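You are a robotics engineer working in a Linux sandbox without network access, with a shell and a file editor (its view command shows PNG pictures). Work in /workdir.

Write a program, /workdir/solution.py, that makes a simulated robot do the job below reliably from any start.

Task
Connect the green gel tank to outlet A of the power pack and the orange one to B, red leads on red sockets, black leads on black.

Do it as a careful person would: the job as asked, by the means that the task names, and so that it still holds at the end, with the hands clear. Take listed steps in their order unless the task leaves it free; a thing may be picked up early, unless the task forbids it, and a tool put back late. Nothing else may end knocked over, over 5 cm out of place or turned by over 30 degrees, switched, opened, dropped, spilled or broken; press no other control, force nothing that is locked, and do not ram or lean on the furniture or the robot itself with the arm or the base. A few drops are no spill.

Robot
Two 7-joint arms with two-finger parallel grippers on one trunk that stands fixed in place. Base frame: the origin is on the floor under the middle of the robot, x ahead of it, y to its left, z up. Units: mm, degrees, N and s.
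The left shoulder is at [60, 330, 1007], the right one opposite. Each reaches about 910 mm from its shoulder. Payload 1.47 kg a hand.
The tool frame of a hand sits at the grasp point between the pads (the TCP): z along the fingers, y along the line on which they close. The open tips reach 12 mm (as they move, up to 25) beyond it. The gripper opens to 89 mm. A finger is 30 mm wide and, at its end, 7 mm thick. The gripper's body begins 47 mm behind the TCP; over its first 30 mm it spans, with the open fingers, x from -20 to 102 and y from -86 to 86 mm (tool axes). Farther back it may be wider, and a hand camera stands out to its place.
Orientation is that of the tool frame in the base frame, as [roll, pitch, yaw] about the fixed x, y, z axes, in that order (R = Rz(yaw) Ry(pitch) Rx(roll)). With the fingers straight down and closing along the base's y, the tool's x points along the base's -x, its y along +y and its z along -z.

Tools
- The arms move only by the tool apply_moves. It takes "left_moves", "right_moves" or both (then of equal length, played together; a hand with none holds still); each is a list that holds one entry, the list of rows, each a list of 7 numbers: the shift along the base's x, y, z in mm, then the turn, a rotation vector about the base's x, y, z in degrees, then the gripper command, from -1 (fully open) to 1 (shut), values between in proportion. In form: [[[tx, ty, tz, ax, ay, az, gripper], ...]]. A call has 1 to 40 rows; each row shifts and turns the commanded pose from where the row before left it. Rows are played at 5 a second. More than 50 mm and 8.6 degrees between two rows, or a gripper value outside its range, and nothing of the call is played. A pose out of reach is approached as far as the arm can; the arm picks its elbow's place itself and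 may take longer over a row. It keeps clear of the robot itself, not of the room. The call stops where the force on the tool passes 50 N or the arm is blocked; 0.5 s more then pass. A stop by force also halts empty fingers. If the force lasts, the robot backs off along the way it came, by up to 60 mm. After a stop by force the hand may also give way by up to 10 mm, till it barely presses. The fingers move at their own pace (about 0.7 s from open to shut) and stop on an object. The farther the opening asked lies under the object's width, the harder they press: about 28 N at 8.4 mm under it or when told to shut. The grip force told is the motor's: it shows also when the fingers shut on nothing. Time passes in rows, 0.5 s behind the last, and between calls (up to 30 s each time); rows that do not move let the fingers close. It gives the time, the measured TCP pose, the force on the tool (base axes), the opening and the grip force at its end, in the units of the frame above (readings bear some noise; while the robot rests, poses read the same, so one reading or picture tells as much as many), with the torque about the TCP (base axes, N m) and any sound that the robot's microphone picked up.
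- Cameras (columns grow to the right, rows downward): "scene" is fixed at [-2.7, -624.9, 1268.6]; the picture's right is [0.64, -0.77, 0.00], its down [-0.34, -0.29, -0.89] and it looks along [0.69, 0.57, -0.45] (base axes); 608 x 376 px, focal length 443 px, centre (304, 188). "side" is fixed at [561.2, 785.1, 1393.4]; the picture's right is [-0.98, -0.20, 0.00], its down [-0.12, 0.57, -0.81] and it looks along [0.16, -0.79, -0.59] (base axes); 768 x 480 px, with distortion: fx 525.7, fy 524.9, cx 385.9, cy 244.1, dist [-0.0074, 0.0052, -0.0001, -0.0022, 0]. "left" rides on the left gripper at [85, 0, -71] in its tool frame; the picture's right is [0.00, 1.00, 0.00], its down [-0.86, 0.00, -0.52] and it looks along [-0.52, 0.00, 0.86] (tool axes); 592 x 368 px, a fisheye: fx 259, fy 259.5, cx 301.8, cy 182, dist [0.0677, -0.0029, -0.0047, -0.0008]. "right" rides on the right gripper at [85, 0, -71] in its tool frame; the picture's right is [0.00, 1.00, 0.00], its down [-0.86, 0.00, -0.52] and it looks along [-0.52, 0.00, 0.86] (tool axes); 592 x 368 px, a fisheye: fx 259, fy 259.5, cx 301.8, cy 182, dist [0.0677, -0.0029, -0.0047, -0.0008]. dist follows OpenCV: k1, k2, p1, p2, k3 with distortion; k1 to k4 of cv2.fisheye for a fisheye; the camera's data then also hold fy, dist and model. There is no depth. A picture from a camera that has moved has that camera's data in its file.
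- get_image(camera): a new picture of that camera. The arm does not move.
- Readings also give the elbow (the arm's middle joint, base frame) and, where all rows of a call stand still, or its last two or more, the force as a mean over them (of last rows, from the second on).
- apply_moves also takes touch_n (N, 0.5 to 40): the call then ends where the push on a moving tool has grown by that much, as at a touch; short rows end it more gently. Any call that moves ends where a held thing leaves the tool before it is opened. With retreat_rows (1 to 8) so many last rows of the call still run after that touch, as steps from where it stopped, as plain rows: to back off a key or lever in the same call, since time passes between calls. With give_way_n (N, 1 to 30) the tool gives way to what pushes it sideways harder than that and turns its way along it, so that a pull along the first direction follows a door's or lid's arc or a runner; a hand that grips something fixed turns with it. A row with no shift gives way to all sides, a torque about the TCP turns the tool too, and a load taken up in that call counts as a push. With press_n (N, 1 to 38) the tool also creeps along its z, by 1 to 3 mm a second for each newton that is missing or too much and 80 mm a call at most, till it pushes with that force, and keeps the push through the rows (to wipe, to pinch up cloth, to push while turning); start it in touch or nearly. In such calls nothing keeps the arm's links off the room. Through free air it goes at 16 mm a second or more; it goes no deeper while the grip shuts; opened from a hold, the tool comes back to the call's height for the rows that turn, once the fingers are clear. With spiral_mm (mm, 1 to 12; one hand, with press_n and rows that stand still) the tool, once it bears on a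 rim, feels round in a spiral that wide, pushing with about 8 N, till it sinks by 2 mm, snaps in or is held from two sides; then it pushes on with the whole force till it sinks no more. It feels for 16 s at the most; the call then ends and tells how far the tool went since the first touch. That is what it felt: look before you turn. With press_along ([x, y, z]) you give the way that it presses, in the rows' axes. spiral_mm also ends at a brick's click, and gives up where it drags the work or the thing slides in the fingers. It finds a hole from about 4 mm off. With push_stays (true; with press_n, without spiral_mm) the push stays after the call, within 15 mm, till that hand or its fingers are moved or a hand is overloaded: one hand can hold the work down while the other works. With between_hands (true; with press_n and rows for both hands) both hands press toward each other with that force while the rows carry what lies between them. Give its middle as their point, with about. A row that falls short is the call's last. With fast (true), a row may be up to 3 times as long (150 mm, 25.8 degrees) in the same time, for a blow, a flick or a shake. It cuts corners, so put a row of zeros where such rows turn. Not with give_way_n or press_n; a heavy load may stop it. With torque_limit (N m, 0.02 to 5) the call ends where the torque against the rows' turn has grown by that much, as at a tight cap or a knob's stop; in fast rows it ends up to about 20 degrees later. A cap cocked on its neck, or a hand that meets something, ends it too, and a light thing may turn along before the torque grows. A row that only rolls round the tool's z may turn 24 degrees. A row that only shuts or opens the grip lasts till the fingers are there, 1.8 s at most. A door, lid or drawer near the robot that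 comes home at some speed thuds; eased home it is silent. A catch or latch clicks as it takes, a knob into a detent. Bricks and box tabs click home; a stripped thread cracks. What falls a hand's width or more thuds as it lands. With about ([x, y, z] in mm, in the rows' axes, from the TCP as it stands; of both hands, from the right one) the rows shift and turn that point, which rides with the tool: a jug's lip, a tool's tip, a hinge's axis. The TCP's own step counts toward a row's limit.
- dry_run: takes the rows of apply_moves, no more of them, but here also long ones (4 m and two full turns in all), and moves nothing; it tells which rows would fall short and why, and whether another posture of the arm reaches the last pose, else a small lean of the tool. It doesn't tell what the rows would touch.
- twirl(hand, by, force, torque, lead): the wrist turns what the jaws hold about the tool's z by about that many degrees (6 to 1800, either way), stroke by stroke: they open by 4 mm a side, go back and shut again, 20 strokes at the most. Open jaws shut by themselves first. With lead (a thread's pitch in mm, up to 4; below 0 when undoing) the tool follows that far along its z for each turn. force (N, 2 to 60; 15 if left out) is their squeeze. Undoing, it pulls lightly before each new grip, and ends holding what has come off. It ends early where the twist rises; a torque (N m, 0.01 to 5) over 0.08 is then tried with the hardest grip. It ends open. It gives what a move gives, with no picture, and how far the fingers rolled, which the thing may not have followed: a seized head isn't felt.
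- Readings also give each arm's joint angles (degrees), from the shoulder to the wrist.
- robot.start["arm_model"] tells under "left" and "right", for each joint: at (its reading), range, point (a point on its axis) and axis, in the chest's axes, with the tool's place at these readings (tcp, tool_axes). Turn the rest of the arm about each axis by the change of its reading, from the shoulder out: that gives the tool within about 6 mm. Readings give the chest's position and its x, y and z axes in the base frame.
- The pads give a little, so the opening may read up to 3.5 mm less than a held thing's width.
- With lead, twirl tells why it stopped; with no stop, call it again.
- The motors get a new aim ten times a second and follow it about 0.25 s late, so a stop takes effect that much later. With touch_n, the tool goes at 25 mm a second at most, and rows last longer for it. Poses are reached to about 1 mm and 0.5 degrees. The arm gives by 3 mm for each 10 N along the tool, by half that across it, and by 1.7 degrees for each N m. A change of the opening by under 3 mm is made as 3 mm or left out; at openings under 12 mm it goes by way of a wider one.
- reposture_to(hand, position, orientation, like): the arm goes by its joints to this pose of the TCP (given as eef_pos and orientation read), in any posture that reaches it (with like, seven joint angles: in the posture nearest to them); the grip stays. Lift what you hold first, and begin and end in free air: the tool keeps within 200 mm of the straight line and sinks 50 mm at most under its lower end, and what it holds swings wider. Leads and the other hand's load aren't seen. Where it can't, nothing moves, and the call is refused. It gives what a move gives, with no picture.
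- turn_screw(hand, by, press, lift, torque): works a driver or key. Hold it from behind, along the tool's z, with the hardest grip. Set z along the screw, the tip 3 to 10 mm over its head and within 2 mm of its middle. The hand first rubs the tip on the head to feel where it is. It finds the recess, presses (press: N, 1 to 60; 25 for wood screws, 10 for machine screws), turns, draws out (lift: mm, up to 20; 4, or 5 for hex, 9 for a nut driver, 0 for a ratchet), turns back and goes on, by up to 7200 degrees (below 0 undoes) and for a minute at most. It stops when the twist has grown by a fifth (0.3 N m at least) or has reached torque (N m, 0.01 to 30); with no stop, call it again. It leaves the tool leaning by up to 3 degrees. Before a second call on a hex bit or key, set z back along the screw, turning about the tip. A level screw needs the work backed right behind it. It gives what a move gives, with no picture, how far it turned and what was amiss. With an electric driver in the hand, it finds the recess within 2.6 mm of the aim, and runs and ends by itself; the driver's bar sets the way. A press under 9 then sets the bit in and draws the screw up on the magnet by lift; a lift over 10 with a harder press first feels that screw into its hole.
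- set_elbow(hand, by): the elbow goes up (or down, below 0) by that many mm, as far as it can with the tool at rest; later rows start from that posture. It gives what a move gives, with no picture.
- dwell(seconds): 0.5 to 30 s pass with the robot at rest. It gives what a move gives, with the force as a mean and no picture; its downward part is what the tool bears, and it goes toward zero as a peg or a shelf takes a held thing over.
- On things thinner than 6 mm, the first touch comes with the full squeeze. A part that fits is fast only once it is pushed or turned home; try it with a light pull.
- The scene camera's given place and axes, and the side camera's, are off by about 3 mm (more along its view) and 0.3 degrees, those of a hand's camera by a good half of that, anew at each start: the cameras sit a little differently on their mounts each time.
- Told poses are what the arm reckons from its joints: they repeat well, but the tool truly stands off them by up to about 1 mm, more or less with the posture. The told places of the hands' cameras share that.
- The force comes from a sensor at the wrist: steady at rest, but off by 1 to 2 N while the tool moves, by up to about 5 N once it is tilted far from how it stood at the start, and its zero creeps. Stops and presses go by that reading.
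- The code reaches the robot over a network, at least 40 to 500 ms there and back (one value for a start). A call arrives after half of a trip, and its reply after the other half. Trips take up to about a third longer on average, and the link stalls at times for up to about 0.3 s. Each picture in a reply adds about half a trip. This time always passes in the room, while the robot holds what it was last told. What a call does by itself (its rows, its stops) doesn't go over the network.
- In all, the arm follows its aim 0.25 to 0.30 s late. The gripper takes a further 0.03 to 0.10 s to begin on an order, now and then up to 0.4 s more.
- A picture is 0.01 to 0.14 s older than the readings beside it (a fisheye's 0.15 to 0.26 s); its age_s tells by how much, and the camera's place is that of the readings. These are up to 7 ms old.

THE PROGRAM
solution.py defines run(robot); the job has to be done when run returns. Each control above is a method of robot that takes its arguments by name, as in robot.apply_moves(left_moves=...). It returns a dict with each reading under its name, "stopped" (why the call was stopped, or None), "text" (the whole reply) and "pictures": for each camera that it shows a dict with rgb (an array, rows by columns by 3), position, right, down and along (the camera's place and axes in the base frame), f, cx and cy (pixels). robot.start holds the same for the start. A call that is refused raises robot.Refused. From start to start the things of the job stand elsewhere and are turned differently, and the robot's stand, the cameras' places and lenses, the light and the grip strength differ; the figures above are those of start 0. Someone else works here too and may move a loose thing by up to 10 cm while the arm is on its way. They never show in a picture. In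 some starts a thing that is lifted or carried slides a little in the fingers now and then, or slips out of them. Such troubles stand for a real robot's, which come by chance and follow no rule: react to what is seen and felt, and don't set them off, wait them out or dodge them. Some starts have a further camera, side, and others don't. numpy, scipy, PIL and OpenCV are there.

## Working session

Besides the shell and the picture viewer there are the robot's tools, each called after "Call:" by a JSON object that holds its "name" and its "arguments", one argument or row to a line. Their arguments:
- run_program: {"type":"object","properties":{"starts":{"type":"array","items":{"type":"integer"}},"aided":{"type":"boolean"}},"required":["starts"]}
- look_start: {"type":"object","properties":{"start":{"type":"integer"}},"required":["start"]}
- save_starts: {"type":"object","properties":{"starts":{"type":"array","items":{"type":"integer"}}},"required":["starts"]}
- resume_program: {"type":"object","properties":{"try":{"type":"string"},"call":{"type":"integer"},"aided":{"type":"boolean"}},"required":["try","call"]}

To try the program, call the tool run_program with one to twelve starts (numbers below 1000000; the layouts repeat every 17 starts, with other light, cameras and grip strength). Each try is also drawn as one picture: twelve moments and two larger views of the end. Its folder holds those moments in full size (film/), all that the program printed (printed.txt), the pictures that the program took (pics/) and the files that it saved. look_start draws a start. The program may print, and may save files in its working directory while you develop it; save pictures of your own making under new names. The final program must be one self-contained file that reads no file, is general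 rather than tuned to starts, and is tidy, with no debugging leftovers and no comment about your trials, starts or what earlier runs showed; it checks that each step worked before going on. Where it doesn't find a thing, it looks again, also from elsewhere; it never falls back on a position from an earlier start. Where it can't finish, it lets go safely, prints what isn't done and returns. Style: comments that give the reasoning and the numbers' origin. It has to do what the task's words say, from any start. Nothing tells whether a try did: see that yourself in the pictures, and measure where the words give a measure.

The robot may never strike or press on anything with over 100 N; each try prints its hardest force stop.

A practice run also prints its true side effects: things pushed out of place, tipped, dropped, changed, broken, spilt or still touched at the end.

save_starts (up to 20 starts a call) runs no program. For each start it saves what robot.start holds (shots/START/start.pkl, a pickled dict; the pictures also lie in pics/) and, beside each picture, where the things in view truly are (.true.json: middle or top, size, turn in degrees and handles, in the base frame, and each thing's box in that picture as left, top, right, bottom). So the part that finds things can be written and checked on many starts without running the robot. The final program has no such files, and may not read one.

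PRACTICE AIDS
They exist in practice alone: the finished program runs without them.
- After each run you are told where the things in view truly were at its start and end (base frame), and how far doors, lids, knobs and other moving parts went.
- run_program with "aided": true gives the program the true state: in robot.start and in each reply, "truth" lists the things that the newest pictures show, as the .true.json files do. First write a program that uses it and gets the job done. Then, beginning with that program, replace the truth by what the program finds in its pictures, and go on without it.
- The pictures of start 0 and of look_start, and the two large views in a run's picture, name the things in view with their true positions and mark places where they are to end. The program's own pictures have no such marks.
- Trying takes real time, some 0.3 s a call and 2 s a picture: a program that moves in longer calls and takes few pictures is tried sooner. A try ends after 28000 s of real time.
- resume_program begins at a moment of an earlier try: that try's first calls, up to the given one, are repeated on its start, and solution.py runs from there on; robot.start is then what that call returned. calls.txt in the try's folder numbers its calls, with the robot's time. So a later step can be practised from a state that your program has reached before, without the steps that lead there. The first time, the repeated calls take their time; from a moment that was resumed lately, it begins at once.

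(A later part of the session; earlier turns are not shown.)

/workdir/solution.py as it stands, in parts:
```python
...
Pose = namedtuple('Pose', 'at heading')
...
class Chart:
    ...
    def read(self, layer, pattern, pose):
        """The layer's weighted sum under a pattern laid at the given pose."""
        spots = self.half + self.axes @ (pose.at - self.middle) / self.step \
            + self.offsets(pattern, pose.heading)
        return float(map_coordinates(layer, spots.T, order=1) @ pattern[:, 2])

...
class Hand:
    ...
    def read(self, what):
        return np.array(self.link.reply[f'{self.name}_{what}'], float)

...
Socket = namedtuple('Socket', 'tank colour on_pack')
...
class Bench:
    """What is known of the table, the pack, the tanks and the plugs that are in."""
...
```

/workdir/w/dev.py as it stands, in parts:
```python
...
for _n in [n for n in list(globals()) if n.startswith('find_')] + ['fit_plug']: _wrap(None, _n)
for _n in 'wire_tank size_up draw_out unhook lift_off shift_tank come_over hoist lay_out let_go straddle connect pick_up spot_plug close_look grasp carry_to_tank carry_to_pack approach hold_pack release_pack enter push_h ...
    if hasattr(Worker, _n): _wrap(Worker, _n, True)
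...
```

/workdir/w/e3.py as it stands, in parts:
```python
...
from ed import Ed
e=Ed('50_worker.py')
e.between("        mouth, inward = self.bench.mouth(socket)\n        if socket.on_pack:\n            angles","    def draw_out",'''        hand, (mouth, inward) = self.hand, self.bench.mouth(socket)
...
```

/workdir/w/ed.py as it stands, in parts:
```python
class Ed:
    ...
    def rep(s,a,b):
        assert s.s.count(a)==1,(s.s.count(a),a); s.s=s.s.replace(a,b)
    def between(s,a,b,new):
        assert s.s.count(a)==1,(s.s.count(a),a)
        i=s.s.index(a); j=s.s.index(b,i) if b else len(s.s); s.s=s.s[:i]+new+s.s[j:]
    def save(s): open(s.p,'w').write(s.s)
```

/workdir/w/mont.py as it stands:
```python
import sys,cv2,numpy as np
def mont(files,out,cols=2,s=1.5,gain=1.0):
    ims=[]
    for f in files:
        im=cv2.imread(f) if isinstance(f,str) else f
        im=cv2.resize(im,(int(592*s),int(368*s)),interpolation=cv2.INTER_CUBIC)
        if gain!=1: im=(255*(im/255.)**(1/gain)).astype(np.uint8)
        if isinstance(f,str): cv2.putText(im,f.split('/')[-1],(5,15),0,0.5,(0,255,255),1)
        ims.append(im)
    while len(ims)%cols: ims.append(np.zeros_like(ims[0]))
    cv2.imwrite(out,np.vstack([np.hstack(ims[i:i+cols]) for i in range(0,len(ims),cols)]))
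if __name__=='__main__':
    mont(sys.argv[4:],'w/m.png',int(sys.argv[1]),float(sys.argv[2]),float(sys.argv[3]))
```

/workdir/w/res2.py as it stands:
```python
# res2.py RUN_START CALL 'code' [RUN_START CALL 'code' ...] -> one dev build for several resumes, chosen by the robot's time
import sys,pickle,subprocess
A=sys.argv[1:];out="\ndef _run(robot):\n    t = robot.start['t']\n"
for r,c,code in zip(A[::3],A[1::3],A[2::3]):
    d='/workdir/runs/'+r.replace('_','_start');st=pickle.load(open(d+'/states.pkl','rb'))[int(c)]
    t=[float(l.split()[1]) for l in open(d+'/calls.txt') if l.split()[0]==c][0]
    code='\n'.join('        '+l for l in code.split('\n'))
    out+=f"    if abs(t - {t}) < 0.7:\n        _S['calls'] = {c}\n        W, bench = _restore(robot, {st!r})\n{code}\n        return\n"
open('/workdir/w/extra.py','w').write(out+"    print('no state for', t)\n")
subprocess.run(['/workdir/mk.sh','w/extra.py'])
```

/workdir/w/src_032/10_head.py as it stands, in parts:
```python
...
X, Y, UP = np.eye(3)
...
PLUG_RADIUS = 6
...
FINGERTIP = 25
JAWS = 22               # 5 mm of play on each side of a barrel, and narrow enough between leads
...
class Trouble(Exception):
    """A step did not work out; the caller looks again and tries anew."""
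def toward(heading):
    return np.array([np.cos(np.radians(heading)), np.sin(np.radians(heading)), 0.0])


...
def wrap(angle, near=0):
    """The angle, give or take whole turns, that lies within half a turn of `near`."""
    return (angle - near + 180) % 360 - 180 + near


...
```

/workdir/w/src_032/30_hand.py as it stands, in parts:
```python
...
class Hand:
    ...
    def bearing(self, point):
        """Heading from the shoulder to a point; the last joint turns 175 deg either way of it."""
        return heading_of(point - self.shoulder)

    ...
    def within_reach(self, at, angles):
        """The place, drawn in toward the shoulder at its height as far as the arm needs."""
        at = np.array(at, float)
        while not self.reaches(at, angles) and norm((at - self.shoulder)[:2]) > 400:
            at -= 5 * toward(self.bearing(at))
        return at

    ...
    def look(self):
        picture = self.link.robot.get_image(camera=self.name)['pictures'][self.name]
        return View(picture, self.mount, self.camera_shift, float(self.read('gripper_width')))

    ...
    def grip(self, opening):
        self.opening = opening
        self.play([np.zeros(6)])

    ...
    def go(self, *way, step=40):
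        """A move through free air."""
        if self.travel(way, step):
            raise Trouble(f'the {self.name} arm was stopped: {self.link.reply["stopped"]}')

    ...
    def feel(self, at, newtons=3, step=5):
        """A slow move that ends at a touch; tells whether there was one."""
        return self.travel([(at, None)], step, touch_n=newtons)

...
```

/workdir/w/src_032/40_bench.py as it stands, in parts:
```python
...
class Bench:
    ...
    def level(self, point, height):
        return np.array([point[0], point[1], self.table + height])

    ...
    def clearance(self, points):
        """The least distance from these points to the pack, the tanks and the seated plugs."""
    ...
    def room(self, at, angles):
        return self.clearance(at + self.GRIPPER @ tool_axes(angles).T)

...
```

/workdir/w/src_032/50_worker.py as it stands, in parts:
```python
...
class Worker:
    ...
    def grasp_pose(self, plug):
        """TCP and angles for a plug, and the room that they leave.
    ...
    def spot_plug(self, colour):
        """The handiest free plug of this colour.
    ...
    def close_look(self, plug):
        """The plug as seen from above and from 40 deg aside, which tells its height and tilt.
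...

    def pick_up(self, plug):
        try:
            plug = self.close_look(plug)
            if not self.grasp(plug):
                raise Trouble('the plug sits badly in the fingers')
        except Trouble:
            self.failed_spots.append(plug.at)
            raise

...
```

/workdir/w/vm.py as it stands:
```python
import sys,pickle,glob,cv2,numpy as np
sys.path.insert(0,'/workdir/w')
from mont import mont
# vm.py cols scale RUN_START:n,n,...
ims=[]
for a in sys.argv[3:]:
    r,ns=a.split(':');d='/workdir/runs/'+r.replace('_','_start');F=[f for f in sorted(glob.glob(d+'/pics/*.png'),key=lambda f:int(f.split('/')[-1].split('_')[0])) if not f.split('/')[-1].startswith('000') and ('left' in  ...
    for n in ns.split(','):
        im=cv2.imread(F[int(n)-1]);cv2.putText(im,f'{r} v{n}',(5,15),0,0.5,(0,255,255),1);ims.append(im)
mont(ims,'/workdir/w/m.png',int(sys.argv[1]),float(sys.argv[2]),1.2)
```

View /workdir/w/m.png

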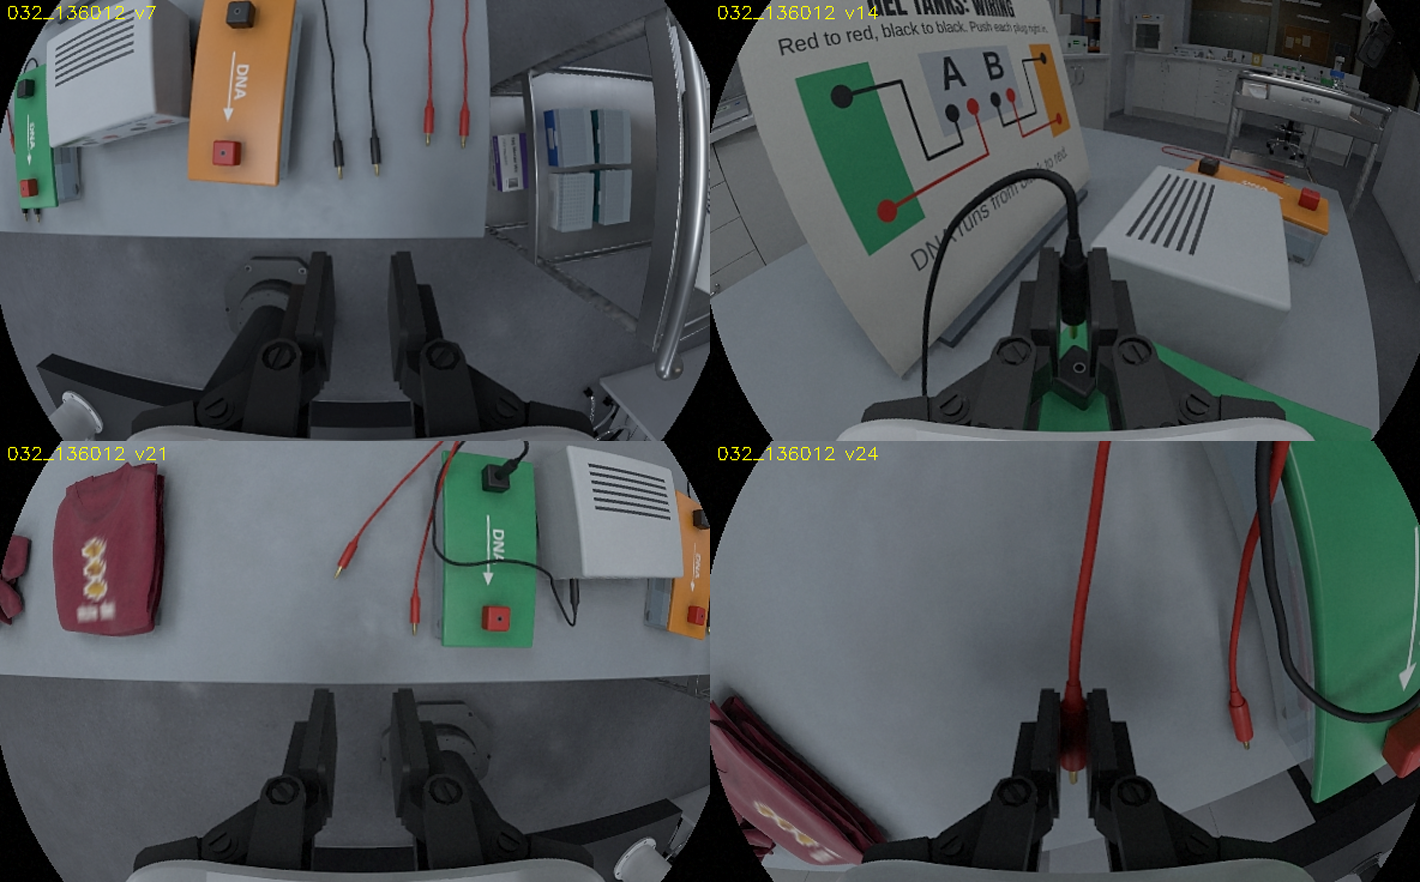

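```bash
cd /workdir && cat w/ed.py && python3 - <<'E'
import sys; sys.path.insert(0,'w')
from ed import Ed
e=Ed('50_worker.py')
e.rep('''    def pick_up(self, plug):
        try:
            plug = self.close_look(plug)
''','''    def roll_out(self, plug):
        """Rolls a plug that lies against a wall away from it, under the edge of the shut fingertips.

        The plug goes half as far as the fingers, till it comes out behind them."""
        hand, bench = self.hand, self.bench
        heading = max(plug.heading - 90, plug.heading + 90,
                      key=lambda heading: bench.clearance(plug.at[None] + 20 * toward(heading)))
        angles, way = (wrap(heading, hand.bearing(plug.at)), 0, 0), toward(heading)
        top = plug.at + (PLUG_RADIUS + FINGERTIP) * UP
        shift = next((shift for shift in range(-8, 14) if bench.room(top + shift * way, angles) > 1.5), None)
        if shift is None:
            raise Trouble('the plug lies too close to a wall')
        at = top + shift * way
        hand.opening = 0
        try:
            hand.go((hand.within_reach(at + 10 * way + 110 * UP, angles), angles), (at + 15 * UP, None), step=20)
            if hand.feel(at - 8 * UP, step=2):
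                hand.feel(hand.tcp + 2 * (15 - shift) * way, newtons=8, step=3)
        finally:
            hand.go((hand.tcp + 15 * UP, None), (hand.tcp + 10 * way + 110 * UP, None), step=20)
            hand.opening = JAWS

    def pick_up(self, plug):
        try:
            plug = self.close_look(plug)
            for _ in range(3):
                if self.grasp_pose(plug)[2] < 0:
                    self.roll_out(plug)
                    plug = self.close_look(plug)
''')
e.save()
E
sed -i "s/inspect rescue'/inspect rescue roll_out'/" w/dev.py
python3 w/res2.py 032_136012 165 'W[0].pick_up(W[0].spot_plug("red"))' 032_136002 324 'W[1].pick_up(W[1].spot_plug("black"))' 032_136007 208 'W[0].pick_up(W[0].spot_plug("black"))' 032_136014 405 'W[1].pick_up(W[1].spot_plug("black"))'
```

```text
class Ed:
    def __init__(s,n): s.p='/workdir/src/'+n; s.s=open(s.p).read()
    def rep(s,a,b):
        assert s.s.count(a)==1,(s.s.count(a),a); s.s=s.s.replace(a,b)
    def between(s,a,b,new):
        assert s.s.count(a)==1,(s.s.count(a),a)
        i=s.s.index(a); j=s.s.index(b,i) if b else len(s.s); s.s=s.s[:i]+new+s.s[j:]
    def save(s): open(s.p,'w').write(s.s)
1622 solution.py
```

Call:
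{"name": "resume_program", "arguments": {
  "try": "032_start136012",
  "call": 165,
  "aided": true
}}

```text
start 136012: the program ran to its end; ended at 392 s after 5 calls; force stops 0; side effects: none; picture: runs/033_start136012/film.png
truly, at the start (base frame, mm): red lead middle [814.0, 358.0, 742.0]; red banana plug middle [687.0, 270.0, 746.0], turned -64.0 degrees; red banana plug middle [667.0, 310.0, 746.0], turned -64.0 degrees; black lead middle [705.0, 264.0, 742.0]; black banana plug middle [551.0, 249.0, 746.0], turned -93.0 degrees; black banana plug middle [554.0, 294.0, 746.0], turned -93.0 degrees; black lead middle [759.0, -318.0, 742.0]; black banana plug middle [605.0, -308.0, 746.0], turned -86.0 degrees; black banana plug middle [608.0, -353.0, 746.0], turned -86.0 degrees; red lead middle [799.0, -446.0, 742.0]; red banana plug middle [646.0, -417.0, 746.0], turned -92.0 degrees; red banana plug middle [645.0, -462.0, 746.0], turned -92.0 degrees; electrophoresis tank middle [665.0, 165.0, 780.0], turned 180.0 degrees; electrophoresis tank middle [687.0, -201.0, 780.0], turned 174.0 degrees; gel power pack middle [724.0, -19.0, 787.0], turned -84.0 degrees
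truly, at the end (base frame, mm): red lead middle [694.0, 224.0, 833.0]; red banana plug middle [589.0, 227.0, 746.0], turned -94.0 degrees; red banana plug middle [590.0, 165.0, 835.0], turned 147.0 degrees; black lead middle [683.0, 155.0, 810.0]; black banana plug middle [740.0, 165.0, 835.0], turned -124.0 degrees; black banana plug middle [629.0, 40.0, 780.0], turned 96.0 degrees; black lead middle [759.0, -318.0, 742.0]; black banana plug middle [605.0, -308.0, 746.0], turned -86.0 degrees; black banana plug middle [608.0, -353.0, 746.0], turned -86.0 degrees; red lead middle [799.0, -446.0, 742.0]; red banana plug middle [646.0, -417.0, 746.0], turned -92.0 degrees; red banana plug middle [645.0, -462.0, 746.0], turned -92.0 degrees; electrophoresis tank middle [665.0, 165.0, 780.0], turned 180.0 degrees; electrophoresis tank middle [687.0, -201.0, 780.0], turned 174.0 degrees; folded red t-shirt middle [699.0, 669.0, 771.0], turned -89.0 degrees; folded red t-shirt middle [690.0, 672.0, 750.0], turned -91.0 degrees
k (most recent call last):
  File "solution.py", line 1596, in run
    try: _run(_R(robot))
         ~~~~^^^^^^^^^^^
  File "solution.py", line 1605, in _run
    W[0].pick_up(W[0].spot_plug("red"))
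    ~~~~~~~~~~~~^^^^^^^^^^^^^^^^^^^^^^^
  File "solution.py", line 1545, in g
    r = fn(*a, **k)
  File "solution.py", line 1063, in pick_up
    self.roll_out(plug)
    ~~~~~~~~~~~~~^^^^^^
  File "solution.py", line 1545, in g
    r = fn(*a, **k)
  File "solution.py", line 1047, in roll_out
    raise Trouble('the plug lies too close to a wall')
<run_path>.Trouble: the plug lies too close to a wall
```

```bash
cd /workdir && cut -c1-260 runs/033_start136012/log.txt | head -30; python3 - <<'E'
import pickle,numpy as np
exec(open('/workdir/solution.py').read().split('# ======== development')[0])
b=Bench(); b.table=740.1; b.pack=Pose(np.array([727,-21.7,834.]),5.9); b.tanks={'green':Pose(np.array([667.5,164.7,802]),180.)}
b.seated={Socket('green','red',False),Socket('green','black',False)}
for pitch in (0,-5,-10,-15):
    print(pitch,[round(b.room(np.array([589,227+s,777.]),(84,pitch,0)),1) for s in range(0,16,2)])
E
```

```text
> spot_plug left red call 165
 v1 left (r [589 227 746] -94 90) (r [590 165 835] 147 0) (b [740 165 835] -124 0) (b [629 40 780] 96 90)
 = find_tank v1 green [667.5 164.7 802.1] (230 180) -> (0.61 ([668.5 164.7 802.1] -180.00))
 = find_pack v1 [727. -21.7 834.1] (190 200) -> (0.67 ([727.7 -21.6 834.1] 5.94))
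 = find_plugs v1 [673.1 297.6 746.1] (260 330) -> (([594.1 225.7 746.1] -6.67 red 0.80 0.03 0) ([751. 209.7 746.1] 166.87 red 0.73 0.16 0) ([774.4 208.3 746.1] 175.82 red 0.59 0.08 0) ([580. 118. 746.1] -72.35 red 0.47 0.28 0) ([703. 137.9 746.1] 50.51 red 0.4
< spot_plug ([594.1 225.7 746.1] -6.67 red 0.80 0.03 0)
> pick_up left ([594.1 225.7 746.1] -6.67 red 0.80 0.03 0) call 166
 > close_look left ([594.1 225.7 746.1] -6.67 red 0.80 0.03 0) call 166
  m167 l t388 6 [569.8 228.6 881.2] F [-0.2 0.5 0.2] w 22.0 J [ 7 15  4 113 -2 52  6]   
  v2 left (r [589 227 746] -94 90) (r [590 165 835] 147 0) (b [740 165 835] -124 0) (b [629 40 780] 96 90)
  = find_plugs v2 [594.1 225.7 746.1] (130 130) -> (([590.9 226.3 746.1] -5.38 red 0.92 0.00 0) ([659.5 114.4 746.1] 48.42 red 0.58 0.14 0) ([536.8 119.6 746.1] -91.14 red 0.44 0.39 0))
  m169 l t391 5 [577.8 359.1 841.8] F [-0.2 0.3 0.1] w 22.0 J [ -3 18 -1 115  0 47 -9]   
  v3 left (r [589 227 746] -94 90) (r [590 165 835] 147 0) (b [740 165 835] -124 0) (b [629 40 780] 96 90)
  = fit_plug (v2 v3) ([590.9 226.3 746.1] -5.38 red 0.92 0.00 0) -> ([591.8 226.2 747.8] -5.37 red 0.92 0.00 -0.65)
 < close_look ([591.3 226.3 746.1] -5.37 red 0.92 0.00 0)
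 > roll_out left ([591.3 226.3 746.1] -5.37 red 0.92 0.00 0) call 170
  !! roll_out Trouble('the plug lies too close to a wall') at 170 
Traceback (most recent call last):
  File "solution.py", line 1596, in run
    try: _run(_R(robot))
         ~~~~^^^^^^^^^^^
  File "solution.py", line 1605, in _run
    W[0].pick_up(W[0].spot_plug("red"))
    ~~~~~~~~~~~~^^^^^^^^^^^^^^^^^^^^^^^
  File "solution.py", line 1545, in g
    r = fn(*a, **k)
  File "solution.py", line 1063, in pick_up
    self.roll_out(plug)
    ~~~~~~~~~~~~~^^^^^^
  File "solution.py", line 1545, in g
0 [np.float64(-10.5), np.float64(-8.6), np.float64(-6.6), np.float64(-4.6), np.float64(-2.8), np.float64(-0.8), np.float64(0.9), np.float64(2.9)]
-5 [np.float64(-11.6), np.float64(-9.6), np.float64(-7.6), np.float64(-5.6), np.float64(-3.6), np.float64(-1.6), np.float64(0.4), np.float64(2.4)]
-10 [np.float64(-13.6), np.float64(-11.6), np.float64(-9.6), np.float64(-7.6), np.float64(-5.6), np.float64(-3.6), np.float64(-1.6), np.float64(0.4)]
-15 [np.float64(-15.4), np.float64(-13.4), np.float64(-11.4), np.float64(-9.4), np.float64(-7.4), np.float64(-5.4), np.float64(-3.4), np.float64(-1.4)]
```

```bash
cd /workdir && python3 - <<'E'
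import sys; sys.path.insert(0,'w')
from ed import Ed
e=Ed('50_worker.py')
e.rep('''        heading = max(plug.heading - 90, plug.heading + 90,
                      key=lambda heading: bench.clearance(plug.at[None] + 20 * toward(heading)))
''','''        heading = max(range(360), key=lambda heading: bench.clearance(plug.at[None] + 10 * toward(heading)))
''')
e.save()
E
python3 w/res2.py 032_136012 165 'W[0].pick_up(W[0].spot_plug("red"))' 032_136002 324 'W[1].pick_up(W[1].spot_plug("black"))' 032_136007 208 'W[0].pick_up(W[0].spot_plug("black"))' 032_136014 405 'W[1].pick_up(W[1].spot_plug("black"))'
```

```text
1621 solution.py
```

Call:
{"name": "resume_program", "arguments": {
  "try": "032_start136012",
  "call": 165,
  "aided": true
}}

```text
start 136012: the program ran to its end; ended at 457 s after 29 calls; force stops 0; side effects: none; picture: runs/034_start136012/film.png
truly, at the start (base frame, mm): red lead middle [814.0, 358.0, 742.0]; red banana plug middle [687.0, 270.0, 746.0], turned -64.0 degrees; red banana plug middle [667.0, 310.0, 746.0], turned -64.0 degrees; black lead middle [705.0, 264.0, 742.0]; black banana plug middle [551.0, 249.0, 746.0], turned -93.0 degrees; black banana plug middle [554.0, 294.0, 746.0], turned -93.0 degrees; black lead middle [759.0, -318.0, 742.0]; black banana plug middle [605.0, -308.0, 746.0], turned -86.0 degrees; black banana plug middle [608.0, -353.0, 746.0], turned -86.0 degrees; red lead middle [799.0, -446.0, 742.0]; red banana plug middle [646.0, -417.0, 746.0], turned -92.0 degrees; red banana plug middle [645.0, -462.0, 746.0], turned -92.0 degrees; electrophoresis tank middle [665.0, 165.0, 780.0], turned 180.0 degrees; electrophoresis tank middle [687.0, -201.0, 780.0], turned 174.0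 degrees; gel power pack middle [724.0, -19.0, 787.0], turned -84.0 degrees
truly, at the end (base frame, mm): red lead middle [694.0, 224.0, 832.0]; red banana plug middle [589.0, 227.0, 746.0], turned -95.0 degrees; red banana plug middle [590.0, 165.0, 835.0], turned 147.0 degrees; black lead middle [683.0, 155.0, 810.0]; black banana plug middle [740.0, 165.0, 835.0], turned -124.0 degrees; black banana plug middle [629.0, 40.0, 780.0], turned 96.0 degrees; black lead middle [759.0, -318.0, 742.0]; black banana plug middle [605.0, -308.0, 746.0], turned -86.0 degrees; black banana plug middle [608.0, -353.0, 746.0], turned -86.0 degrees; red lead middle [799.0, -446.0, 742.0]; red banana plug middle [646.0, -417.0, 746.0], turned -92.0 degrees; red banana plug middle [645.0, -462.0, 746.0], turned -92.0 degrees; electrophoresis tank middle [665.0, 165.0, 780.0], turned 180.0 degrees; electrophoresis tank middle [687.0, -201.0, 780.0], turned 174.0 degrees; folded red t-shirt middle [699.0, 669.0, 771.0], turned -89.0 degrees; folded red t-shirt middle [690.0, 672.0, 750.0], turned -91.0 degrees
 File "solution.py", line 1595, in run
    try: _run(_R(robot))
         ~~~~^^^^^^^^^^^
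  File "solution.py", line 1604, in _run
    W[0].pick_up(W[0].spot_plug("red"))
    ~~~~~~~~~~~~^^^^^^^^^^^^^^^^^^^^^^^
  File "solution.py", line 1544, in g
    r = fn(*a, **k)
  File "solution.py", line 1064, in pick_up
    if not self.grasp(plug):
           ~~~~~~~~~~^^^^^^
  File "solution.py", line 1544, in g
    r = fn(*a, **k)
  File "solution.py", line 1002, in grasp
    raise Trouble('there is no room for the fingers at the plug')
<run_path>.Trouble: there is no room for the fingers at the plug
```

```bash
cd /workdir && grep -v "= find_\(tank\|pack\|plugs\)" runs/034_start136012/log.txt | cut -c1-150 | head -70
```

```text
> spot_plug left red call 165
 v1 left (r [589 227 746] -94 90) (r [590 165 835] 147 0) (b [740 165 835] -124 0) (b [629 40 780] 96 90)
< spot_plug ([594.1 225.6 746.1] -6.77 red 0.80 0.04 0)
> pick_up left ([594.1 225.6 746.1] -6.77 red 0.80 0.04 0) call 166
 > close_look left ([594.1 225.6 746.1] -6.77 red 0.80 0.04 0) call 166
  m167 l t388 6 [569.5 228.6 881. ] F [-0.6 0.4 0. ] w 22.0 J [ 8 15  4 113 -2 52  6]   
  v2 left (r [589 227 746] -94 90) (r [590 165 835] 147 0) (b [740 165 835] -124 0) (b [629 40 780] 96 90)
  m169 l t392 5 [578.1 358.5 841.6] F [-0.1 0.3 0. ] w 22.0 J [ -3 18 -1 115  1 46 -9]   
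  v3 left (r [589 227 746] -94 90) (r [590 165 835] 147 0) (b [740 165 835] -124 0) (b [629 40 780] 96 90)
  = fit_plug (v2 v3) ([590.9 226.3 746.1] -5.37 red 0.91 0.00 0) -> ([591.9 226.2 747.8] -5.37 red 0.91 0.00 -0.61)
 < close_look ([591.3 226.2 746.1] -5.37 red 0.91 0.00 0)
 > roll_out left ([591.3 226.2 746.1] -5.37 red 0.91 0.00 0) call 170
  m171 l t399 18 [591.8 235.7 791.9] F [-0.6 0.3 0.1] w 0.0 J [ 18 27 -8 112  6 42 97]   
  m172 l t402 12 [592.4 235.5 775.3] F [-0.1 0.5 0.4] w 0.0 J [ 18 29 -8 112  6 40 96]  TOUCH 
  m173 l t404 4 [591.6 245.5 775.4] F [0.1 0.3 0. ] w 0.0 J [ 17 29 -8 112  6 39 95]   
  m174 l t406 7 [591.7 255.8 885.5] F [ 0.  0.3 -0.2] w 0.0 J [ 17 18 -10 108  4 54 95]   
 > close_look left ([591.3 226.2 746.1] -5.37 red 0.91 0.00 0) call 174
  m175 l t409 13 [566.5 228.5 880.1] F [-0.1 0.6 0.1] w 22.0 J [ 9 14  3 114  0 52  6]   
  v4 left (r [589 227 746] -94 90) (r [590 165 835] 147 0) (b [740 165 835] -124 0) (b [629 40 780] 96 90)
  m177 l t413 5 [579.4 357.6 840.9] F [ 0.1 0.1 -0.2] w 22.0 J [ -1 19 -2 115  1 47 -10]   
  v5 left (r [589 227 746] -94 90) (r [590 165 835] 147 0) (b [740 165 835] -124 0) (b [629 40 780] 96 90)
  = fit_plug (v4 v5) ([591. 225.8 746.1] -6.03 red 0.93 0.00 0) -> ([591.5 225.8 747.7] -6.04 red 0.93 0.00 -0.93)
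 < close_look ([591. 225.8 746.1] -6.04 red 0.93 0.00 0)
 > roll_out left ([591. 225.8 746.1] -6.04 red 0.93 0.00 0) call 178
  m179 l t421 19 [591.7 236.7 793.2] F [0. 0.4 0.1] w 0.0 J [ 19 27 -10 112  6 42 96]   
  m180 l t424 13 [591. 236.8 775.3] F [-0.3 0.3 0.3] w 0.0 J [ 18 29 -9 112  7 40 95]  TOUCH 
  m181 l t426 3 [590.5 245.2 775.2] F [-0.1 0.6 0. ] w 0.0 J [ 18 29 -9 112  7 39 94]   
  m182 l t428 7 [590.5 254.9 885.1] F [-0.4 0.2 0.1] w 0.0 J [ 19 18 -12 109  4 54 96]   
 > close_look left ([591. 225.8 746.1] -6.04 red 0.93 0.00 0) call 182
  m183 l t431 14 [565.5 229. 882.1] F [-0.2 0.5 0.2] w 22.0 J [ 10 14  1 114 -1 52  5]   
  v6 left (r [589 227 746] -94 90) (r [590 165 835] 147 0) (b [740 165 835] -124 0) (b [629 40 780] 96 90)
  m185 l t435 5 [579.8 358. 840.3] F [-0.2 0.3 -0.1] w 22.0 J [ 0 19 -3 115  2 46 -10]   
  v7 left (r [589 227 746] -94 90) (r [590 165 835] 147 0) (b [740 165 835] -124 0) (b [629 40 780] 96 90)
  = fit_plug (v6 v7) ([590.7 226.3 746.1] -5.99 red 0.96 0.00 0) -> ([591.7 226.2 747.9] -5.98 red 0.96 0.00 -1.35)
 < close_look ([591.2 226.3 746.1] -5.98 red 0.96 0.00 0)
 > roll_out left ([591.2 226.3 746.1] -5.98 red 0.96 0.00 0) call 186
  m187 l t443 18 [589.8 236.5 792.2] F [0.3 0.1 0. ] w 0.0 J [ 20 27 -11 112  8 41 95]   
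  m188 l t446 12 [591. 236.4 775.2] F [-0.3 0.2 0.4] w 0.0 J [ 20 29 -10 112  8 39 95]  TOUCH 
  m189 l t447 4 [591.8 246.3 775.4] F [-0.4 -0.1 0. ] w 0.0 J [ 19 29 -10 112  8 40 93]   
  m190 l t449 7 [591.6 256.4 886. ] F [-0.1 0.2 0. ] w 0.0 J [ 20 18 -13 108  4 54 94]   
 > close_look left ([591.2 226.3 746.1] -5.98 red 0.96 0.00 0) call 190
  m191 l t453 13 [566.5 228.8 880.4] F [-0.4 0.4 0.1] w 22.0 J [ 11 14  0 114  0 52  5]   
  v8 left (r [589 227 746] -95 90) (r [590 165 835] 147 0) (b [740 165 835] -124 0) (b [629 40 780] 96 90)
  m193 l t456 5 [579.4 358.4 840.8] F [-0.3 0.4 -0.1] w 22.0 J [ 1 19 -4 115  2 46 -11]   
  v9 left (r [589 227 746] -95 90) (r [590 165 835] 147 0) (b [740 165 835] -124 0) (b [629 40 780] 96 90)
  = fit_plug (v8 v9) ([590.2 225.9 746.1] -6.17 red 0.93 0.00 0) -> ([590.6 225.9 747.7] -6.17 red 0.93 0.00 -0.00)
 < close_look ([590.1 225.9 746.1] -6.17 red 0.93 0.00 0)
 > grasp left ([590.1 225.9 746.1] -6.17 red 0.93 0.00 0) call 194
  !! grasp Trouble('there is no room for the fingers at the plug') at 194 
Traceback (most recent call last):
  File "solution.py", line 1595, in run
    try: _run(_R(robot))
         ~~~~^^^^^^^^^^^
  File "solution.py", line 1604, in _run
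    W[0].pick_up(W[0].spot_plug("red"))
    ~~~~~~~~~~~~^^^^^^^^^^^^^^^^^^^^^^^
  File "solution.py", line 1544, in g
    r = fn(*a, **k)
  File "solution.py", line 1064, in pick_up
    if not self.grasp(plug):
           ~~~~~~~~~~^^^^^^
  File "solution.py", line 1544, in g
    r = fn(*a, **k)
  File "solution.py", line 1002, in grasp
    raise Trouble('there is no room for the fingers at the plug')
<run_path>.Trouble: there is no room for the fingers at the plug

real 96.31
```

```bash
cd /workdir && python3 - <<'E'
import sys; sys.path.insert(0,'w')
from ed import Ed
e=Ed('50_worker.py')
e.rep('''                hand.feel(hand.tcp + 2 * (15 - shift) * way, newtons=8, step=3)
''','''                pressed = hand.tcp - 2.5 * UP
                hand.go((pressed, None), (pressed + 2 * (15 - shift) * way, None), step=2)
''')
e.save()
E
python3 w/res2.py 032_136012 165 'W[0].pick_up(W[0].spot_plug("red"))' 032_136002 324 'W[1].pick_up(W[1].spot_plug("black"))' 032_136007 208 'W[0].pick_up(W[0].spot_plug("black"))' 032_136014 405 'W[1].pick_up(W[1].spot_plug("black"))'
cat > w/sh.sh <<'E'
#!/bin/bash
# sh.sh RUN_START [width] : short log of a run
grep -v "= find_\(tank\|pack\|plugs\)" /workdir/runs/${1/_/_start}/log.txt | sed 's/ J \[.*\]//' | cut -c1-${2:-110}
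E
chmod +x w/sh.sh
```

```text
1622 solution.py
```

Call:
{"name": "resume_program", "arguments": {
  "try": "032_start136012",
  "call": 165,
  "aided": true
}}

```text
start 136012: the program ran to its end; ended at 457 s after 29 calls; force stops 0; side effects: none; picture: runs/035_start136012/film.png
truly, at the start (base frame, mm): red lead middle [814.0, 358.0, 742.0]; red banana plug middle [687.0, 270.0, 746.0], turned -64.0 degrees; red banana plug middle [667.0, 310.0, 746.0], turned -64.0 degrees; black lead middle [705.0, 264.0, 742.0]; black banana plug middle [551.0, 249.0, 746.0], turned -93.0 degrees; black banana plug middle [554.0, 294.0, 746.0], turned -93.0 degrees; black lead middle [759.0, -318.0, 742.0]; black banana plug middle [605.0, -308.0, 746.0], turned -86.0 degrees; black banana plug middle [608.0, -353.0, 746.0], turned -86.0 degrees; red lead middle [799.0, -446.0, 742.0]; red banana plug middle [646.0, -417.0, 746.0], turned -92.0 degrees; red banana plug middle [645.0, -462.0, 746.0], turned -92.0 degrees; electrophoresis tank middle [665.0, 165.0, 780.0], turned 180.0 degrees; electrophoresis tank middle [687.0, -201.0, 780.0], turned 174.0 degrees; gel power pack middle [724.0, -19.0, 787.0], turned -84.0 degrees
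truly, at the end (base frame, mm): red lead middle [693.0, 224.0, 830.0]; red banana plug middle [586.0, 226.0, 746.0], turned -94.0 degrees; red banana plug middle [590.0, 165.0, 835.0], turned 147.0 degrees; black lead middle [682.0, 155.0, 810.0]; black banana plug middle [740.0, 165.0, 835.0], turned -124.0 degrees; black banana plug middle [629.0, 40.0, 780.0], turned 96.0 degrees; black lead middle [759.0, -318.0, 742.0]; black banana plug middle [605.0, -308.0, 746.0], turned -86.0 degrees; black banana plug middle [608.0, -353.0, 746.0], turned -86.0 degrees; red lead middle [799.0, -446.0, 742.0]; red banana plug middle [646.0, -417.0, 746.0], turned -92.0 degrees; red banana plug middle [645.0, -462.0, 746.0], turned -92.0 degrees; electrophoresis tank middle [665.0, 165.0, 780.0], turned 180.0 degrees; electrophoresis tank middle [687.0, -201.0, 780.0], turned 174.0 degrees; folded red t-shirt middle [699.0, 669.0, 771.0], turned -89.0 degrees; folded red t-shirt middle [690.0, 672.0, 750.0], turned -91.0 degrees
 File "solution.py", line 1596, in run
    try: _run(_R(robot))
         ~~~~^^^^^^^^^^^
  File "solution.py", line 1605, in _run
    W[0].pick_up(W[0].spot_plug("red"))
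    ~~~~~~~~~~~~^^^^^^^^^^^^^^^^^^^^^^^
  File "solution.py", line 1545, in g
    r = fn(*a, **k)
  File "solution.py", line 1065, in pick_up
    if not self.grasp(plug):
           ~~~~~~~~~~^^^^^^
  File "solution.py", line 1545, in g
    r = fn(*a, **k)
  File "solution.py", line 1002, in grasp
    raise Trouble('there is no room for the fingers at the plug')
<run_path>.Trouble: there is no room for the fingers at the plug
```

```bash
cd /workdir && w/sh.sh 035_136012 | tail -n +10 | head -60
```

```text
  = fit_plug (v2 v3) ([590.9 226.4 746.1] -5.35 red 0.92 0.00 0) -> ([591.9 226.3 747.8] -5.34 red 0.92 0.00 -
 < close_look ([591.3 226.3 746.1] -5.34 red 0.92 0.00 0)
 > roll_out left ([591.3 226.3 746.1] -5.34 red 0.92 0.00 0) call 170
  m171 l t399 18 [591.9 235.8 792.3] F [-0.1 0.4 0. ] w 0.0   
  m172 l t402 12 [591.5 235.3 775.4] F [-0.1 0.4 0.2] w 0.0  TOUCH 
  m173 l t404 9 [592.2 244.8 775.2] F [-0.4 0.4 4.1] w 0.0   
  m174 l t406 7 [591.5 255.4 883.1] F [-0.3 0.3 0. ] w 0.0   
 > close_look left ([591.3 226.3 746.1] -5.34 red 0.92 0.00 0) call 174
  m175 l t410 13 [565.9 229.3 880.2] F [-0.4 0.5 0. ] w 22.0   
  v4 left (r [589 227 746] -94 90) (r [590 165 835] 147 0) (b [740 165 835] -124 0) (b [629 40 780] 96 90)
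  m177 l t413 5 [578.8 358.7 841.4] F [-0.3 0.6 0.1] w 22.0   
  v5 left (r [589 227 746] -94 90) (r [590 165 835] 147 0) (b [740 165 835] -124 0) (b [629 40 780] 96 90)
  = fit_plug (v4 v5) ([590.1 226. 746.1] -5.98 red 0.93 0.00 0) -> ([591.1 226. 748. ] -6.20 red 0.93 0.00 -1.
 < close_look ([590.5 226.1 746.1] -6.20 red 0.93 0.00 0)
 > roll_out left ([590.5 226.1 746.1] -6.20 red 0.93 0.00 0) call 178
  m179 l t420 18 [591. 236.4 791.5] F [0.1 0.2 0. ] w 0.0   
  m180 l t423 12 [591. 236.9 775.3] F [-0.1 0.2 0.3] w 0.0  TOUCH 
  m181 l t426 8 [591.8 246.2 775.2] F [0.8 1. 3. ] w 0.0   
  m182 l t428 7 [590.6 255. 882.9] F [-0.3 0.1 -0.2] w 0.0   
 > close_look left ([590.5 226.1 746.1] -6.20 red 0.93 0.00 0) call 182
  m183 l t432 14 [566.4 229.8 881.2] F [-0.3 0.3 -0.2] w 22.0   
  v6 left (r [588 227 746] -94 90) (r [590 165 835] 147 0) (b [740 165 835] -124 0) (b [629 40 780] 96 90)
  m185 l t435 5 [576.8 357.2 841.8] F [-0.3 0.3 0.2] w 22.0   
  v7 left (r [588 227 746] -94 90) (r [590 165 835] 147 0) (b [740 165 835] -124 0) (b [629 40 780] 96 90)
  = fit_plug (v6 v7) ([589.4 225.7 746.1] -5.60 red 0.91 0.00 0) -> ([590.1 225.6 747. ] -5.60 red 0.91 0.00 -
 < close_look ([589.8 225.7 746.1] -5.60 red 0.91 0.00 0)
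 > roll_out left ([589.8 225.7 746.1] -5.60 red 0.91 0.00 0) call 186
  m187 l t442 18 [590.1 236.5 791.6] F [-0.3 0.1 0.1] w 0.0   
  m188 l t445 12 [590.3 236.6 775.3] F [-0.1 0.4 0.2] w 0.0  TOUCH 
  m189 l t447 8 [591.3 244.9 775.6] F [0. 1. 4.] w 0.0   
  m190 l t450 7 [590.6 255. 883.1] F [-0.5 0.3 0. ] w 0.0   
 > close_look left ([589.8 225.7 746.1] -5.60 red 0.91 0.00 0) call 190
  m191 l t453 13 [565.3 228.1 880. ] F [-0.2 0.3 -0.2] w 22.0   
  v8 left (r [586 226 746] -94 90) (r [590 165 835] 147 0) (b [740 165 835] -124 0) (b [629 40 780] 96 90)
  m193 l t456 5 [573.4 357.8 841.5] F [-0.3 0.4 0.2] w 22.0   
  v9 left (r [586 226 746] -94 90) (r [590 165 835] 147 0) (b [740 165 835] -124 0) (b [629 40 780] 96 90)
  = fit_plug (v8 v9) ([587.8 225.3 746.1] -4.94 red 0.96 0.00 0) -> ([588.7 225.2 747.3] -4.94 red 0.96 0.00 -
 < close_look ([588.3 225.2 746.1] -4.94 red 0.96 0.00 0)
 > grasp left ([588.3 225.2 746.1] -4.94 red 0.96 0.00 0) call 194
  !! grasp Trouble('there is no room for the fingers at the plug') at 194 
Traceback (most recent call last):
  File "solution.py", line 1596, in run
    try: _run(_R(robot))
         ~~~~^^^^^^^^^^^
  File "solution.py", line 1605, in _run
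    W[0].pick_up(W[0].spot_plug("red"))
    ~~~~~~~~~~~~^^^^^^^^^^^^^^^^^^^^^^^
  File "solution.py", line 1545, in g
    r = fn(*a, **k)
  File "solution.py", line 1065, in pick_up
    if not self.grasp(plug):
           ~~~~~~~~~~^^^^^^
  File "solution.py", line 1545, in g
    r = fn(*a, **k)
  File "solution.py", line 1002, in grasp
    raise Trouble('there is no room for the fingers at the plug')
<run_path>.Trouble: there is no room for the fingers at the plug

real 108.78
```

```bash
cd /workdir && python3 - <<'E'
import sys; sys.path.insert(0,'w')
from ed import Ed
e=Ed('50_worker.py')
e.between('''    def roll_out(self, plug):''','''    def pick_up(self, plug):''','''    def fetch_out(self, plug):
        """Takes a plug that lies along a wall by its two ends, and sets it down farther out.

        Turned like this, the fingers need no gap between the plug and the wall."""
        hand, bench = self.hand, self.bench
        heading = max(range(360), key=lambda heading: bench.clearance(plug.at[None] + 10 * toward(heading)))
        angles, way = (wrap(heading, hand.bearing(plug.at)), 0, 0), toward(heading)
        spots = (bench.level(plug.at + shift * way, 36) for shift in range(13))
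        at = next((at for at in spots if bench.room(at, angles) > 1.5), None)
        if at is None:
            raise Trouble('the plug lies too close to a wall')
        hand.opening = 70
        try:
            hand.go((hand.within_reach(at + 10 * way + 110 * UP, angles), angles), (at + 5 * UP, None), step=20)
            hand.look()
            hand.feel(at - 22 * UP, step=2)
            hand.go((hand.tcp + 2.5 * UP, None))
            hand.grip(44)
            hand.look()
            hand.feel(hand.tcp + 5 * UP + 60 * way, step=10)
            hand.look()
        finally:
            hand.grip(70)
            hand.go((hand.tcp + 110 * UP, None), step=20)
            hand.opening = JAWS
        return plug._replace(at=bench.level(hand.tcp, PLUG_RADIUS))

''')
e.rep('''                    self.roll_out(plug)
                    plug = self.close_look(plug)
''','''                    plug = self.close_look(self.fetch_out(plug))
''')
e.save()
E
sed -i "s/roll_out/fetch_out/" w/dev.py
cat > w/r4.sh <<'E'
python3 w/res2.py 032_136012 165 'W[0].pick_up(W[0].spot_plug("red"))' 032_136002 324 'W[1].pick_up(W[1].spot_plug("black"))' 032_136007 208 'W[0].pick_up(W[0].spot_plug("black"))' 032_136014 405 'W[1].pick_up(W[1].spot_plug("black"))'
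E
bash w/r4.sh
```

```text
1626 solution.py
```

Call:
{"name": "resume_program", "arguments": {
  "try": "032_start136012",
  "call": 165,
  "aided": true
}}

```text
start 136012: the program ran to its end; ended at 432 s after 26 calls; force stops 0; side effects: gel lead red a is still touched; picture: runs/036_start136012/film.png
truly, at the start (base frame, mm): red lead middle [814.0, 358.0, 742.0]; red banana plug middle [687.0, 270.0, 746.0], turned -64.0 degrees; red banana plug middle [667.0, 310.0, 746.0], turned -64.0 degrees; black lead middle [705.0, 264.0, 742.0]; black banana plug middle [551.0, 249.0, 746.0], turned -93.0 degrees; black banana plug middle [554.0, 294.0, 746.0], turned -93.0 degrees; black lead middle [759.0, -318.0, 742.0]; black banana plug middle [605.0, -308.0, 746.0], turned -86.0 degrees; black banana plug middle [608.0, -353.0, 746.0], turned -86.0 degrees; red lead middle [799.0, -446.0, 742.0]; red banana plug middle [646.0, -417.0, 746.0], turned -92.0 degrees; red banana plug middle [645.0, -462.0, 746.0], turned -92.0 degrees; electrophoresis tank middle [665.0, 165.0, 780.0], turned 180.0 degrees; electrophoresis tank middle [687.0, -201.0, 780.0], turned 174.0 degrees; gel power pack middle [724.0, -19.0, 787.0], turned -84.0 degrees
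truly, at the end (base frame, mm): red lead middle [707.0, 200.0, 842.0]; red banana plug middle [605.0, 294.0, 786.0], turned -121.0 degrees; red banana plug middle [590.0, 165.0, 835.0], turned 147.0 degrees; black lead middle [683.0, 153.0, 815.0]; black banana plug middle [740.0, 165.0, 835.0], turned -124.0 degrees; black banana plug middle [629.0, 40.0, 780.0], turned 96.0 degrees; black lead middle [759.0, -318.0, 742.0]; black banana plug middle [605.0, -308.0, 746.0], turned -86.0 degrees; black banana plug middle [608.0, -353.0, 746.0], turned -86.0 degrees; red lead middle [799.0, -446.0, 742.0]; red banana plug middle [646.0, -417.0, 746.0], turned -92.0 degrees; red banana plug middle [645.0, -462.0, 746.0], turned -92.0 degrees; electrophoresis tank middle [665.0, 165.0, 780.0], turned 180.0 degrees; electrophoresis tank middle [687.0, -201.0, 780.0], turned 174.0 degrees; gel power pack middle [724.0, -19.0, 787.0], turned -84.0 degrees; folded red t-shirt middle [699.0, 669.0, 771.0], turned -89.0 degrees
```

```bash
cd /workdir && w/sh.sh 036_136012 | tail -n +11 | head -45; python3 w/vm.py 2 1.2 036_136012:4,5,6,7
```

```text
 < close_look ([591.3 226.2 746.1] -5.51 red 0.92 0.00 0)
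 > fetch_out left ([591.3 226.2 746.1] -5.51 red 0.92 0.00 0) call 170
  m171 l t398 19 [591.8 235.9 780.7] F [-0.3 0.5 0.1] w 70.0   
  v4 left (r [589 227 746] -94 90) (r [590 165 835] 147 0) (b [740 165 835] -124 0) (b [629 40 780] 96 90)
  m173 l t402 14 [592.4 236.1 761.9] F [-0.9 0.6 1.8] w 70.4  TOUCH 
  m174 l t403 2 [592. 236. 763.9] F [0. 0.1 0.1] w 70.0   
  m175 l t404 1 [592.8 236. 765.7] F [0.1 0.4 2.6] w 57.6   
  v5 left (r [592 225 747] -100 96) (r [590 165 835] 147 0) (b [740 165 835] -124 0) (b [629 40 780] 96 90)
  m177 l t408 7 [592. 297. 769.2] F [ 0.  0.4 -0.3] w 57.6   
  v6 left (r [591 286 751] -100 96) (r [590 165 835] 147 0) (b [740 165 835] -124 0) (b [629 40 780] 96 90)
  m179 l t410 1 [592. 296.5 769. ] F [-0.1 0.5 -0.4] w 70.0   
  m180 l t412 7 [591.8 296.7 878.6] F [ 0.1 0.5 -0.2] w 70.0   
 < fetch_out ([591.8 296.7 746.1] -5.51 red 0.92 0.00 0)
 > close_look left ([591.8 296.7 746.1] -5.51 red 0.92 0.00 0) call 180
  m181 l t415 13 [566.3 298.8 860.3] F [-0.1 0.  0.4] w 21.6   
  v7 left (r [592 301 746] -121 90) (r [590 165 835] 147 0) (b [740 165 835] -124 0) (b [629 40 780] 96 90)
  m183 l t418 5 [638.8 424.8 841.4] F [-0.2 0.1 0.1] w 21.6   
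  v8 left (r [592 301 746] -121 90) (r [590 165 835] 147 0) (b [740 165 835] -124 0) (b [629 40 780] 96 90)
  = fit_plug (v7 v8) ([593.1 300.5 746.1] -30.91 red 1.04 0.00 0) -> ([594.6 300. 748. ] -31.09 red 1.04 0.00 
 < close_look ([594. 300.1 746.1] -31.09 red 1.04 0.00 0)
 > grasp left ([594. 300.1 746.1] -31.09 red 1.04 0.00 0) call 184
  > straddle left [599.6 296.8 765.1] (-31.09 0 0) call 184
   m185 l t422 5 [599.4 296.6 840.8] F [0. 0.3 0.1] w 21.6   
   m186 l t424 4 [599.4 296.5 794.6] F [-0.2 0.5 0.1] w 21.6   
   m187 l t426 4 [599.7 297.4 778.6] F [-0.3 0.4 0.2] w 21.6   
   m188 l t428 10 [599.1 297. 765.2] F [-0.3 0.3 0.2] w 21.6  TOUCH 
  m189 l t429 1 [599. 297. 765.2] F [-0.3 0.4 0. ] w 11.2   
  m190 l t431 6 [612.1 289. 805.3] F [-0.4 0.6 -0.2] w 11.2   
  v9 left (r [605 294 786] -121 89) (r [590 165 835] 147 0) (b [740 165 835] -124 0) (b [629 40 780] 96 90)
    held truth centre in tool [-9.6 -1.1 19.2] tilt 89
  = find_tip v9 [-35.5  0.  19.6] 9 -> (0.16 [-38.1  0.2 19.6] 9.25)
 < grasp True
real 98.73
```

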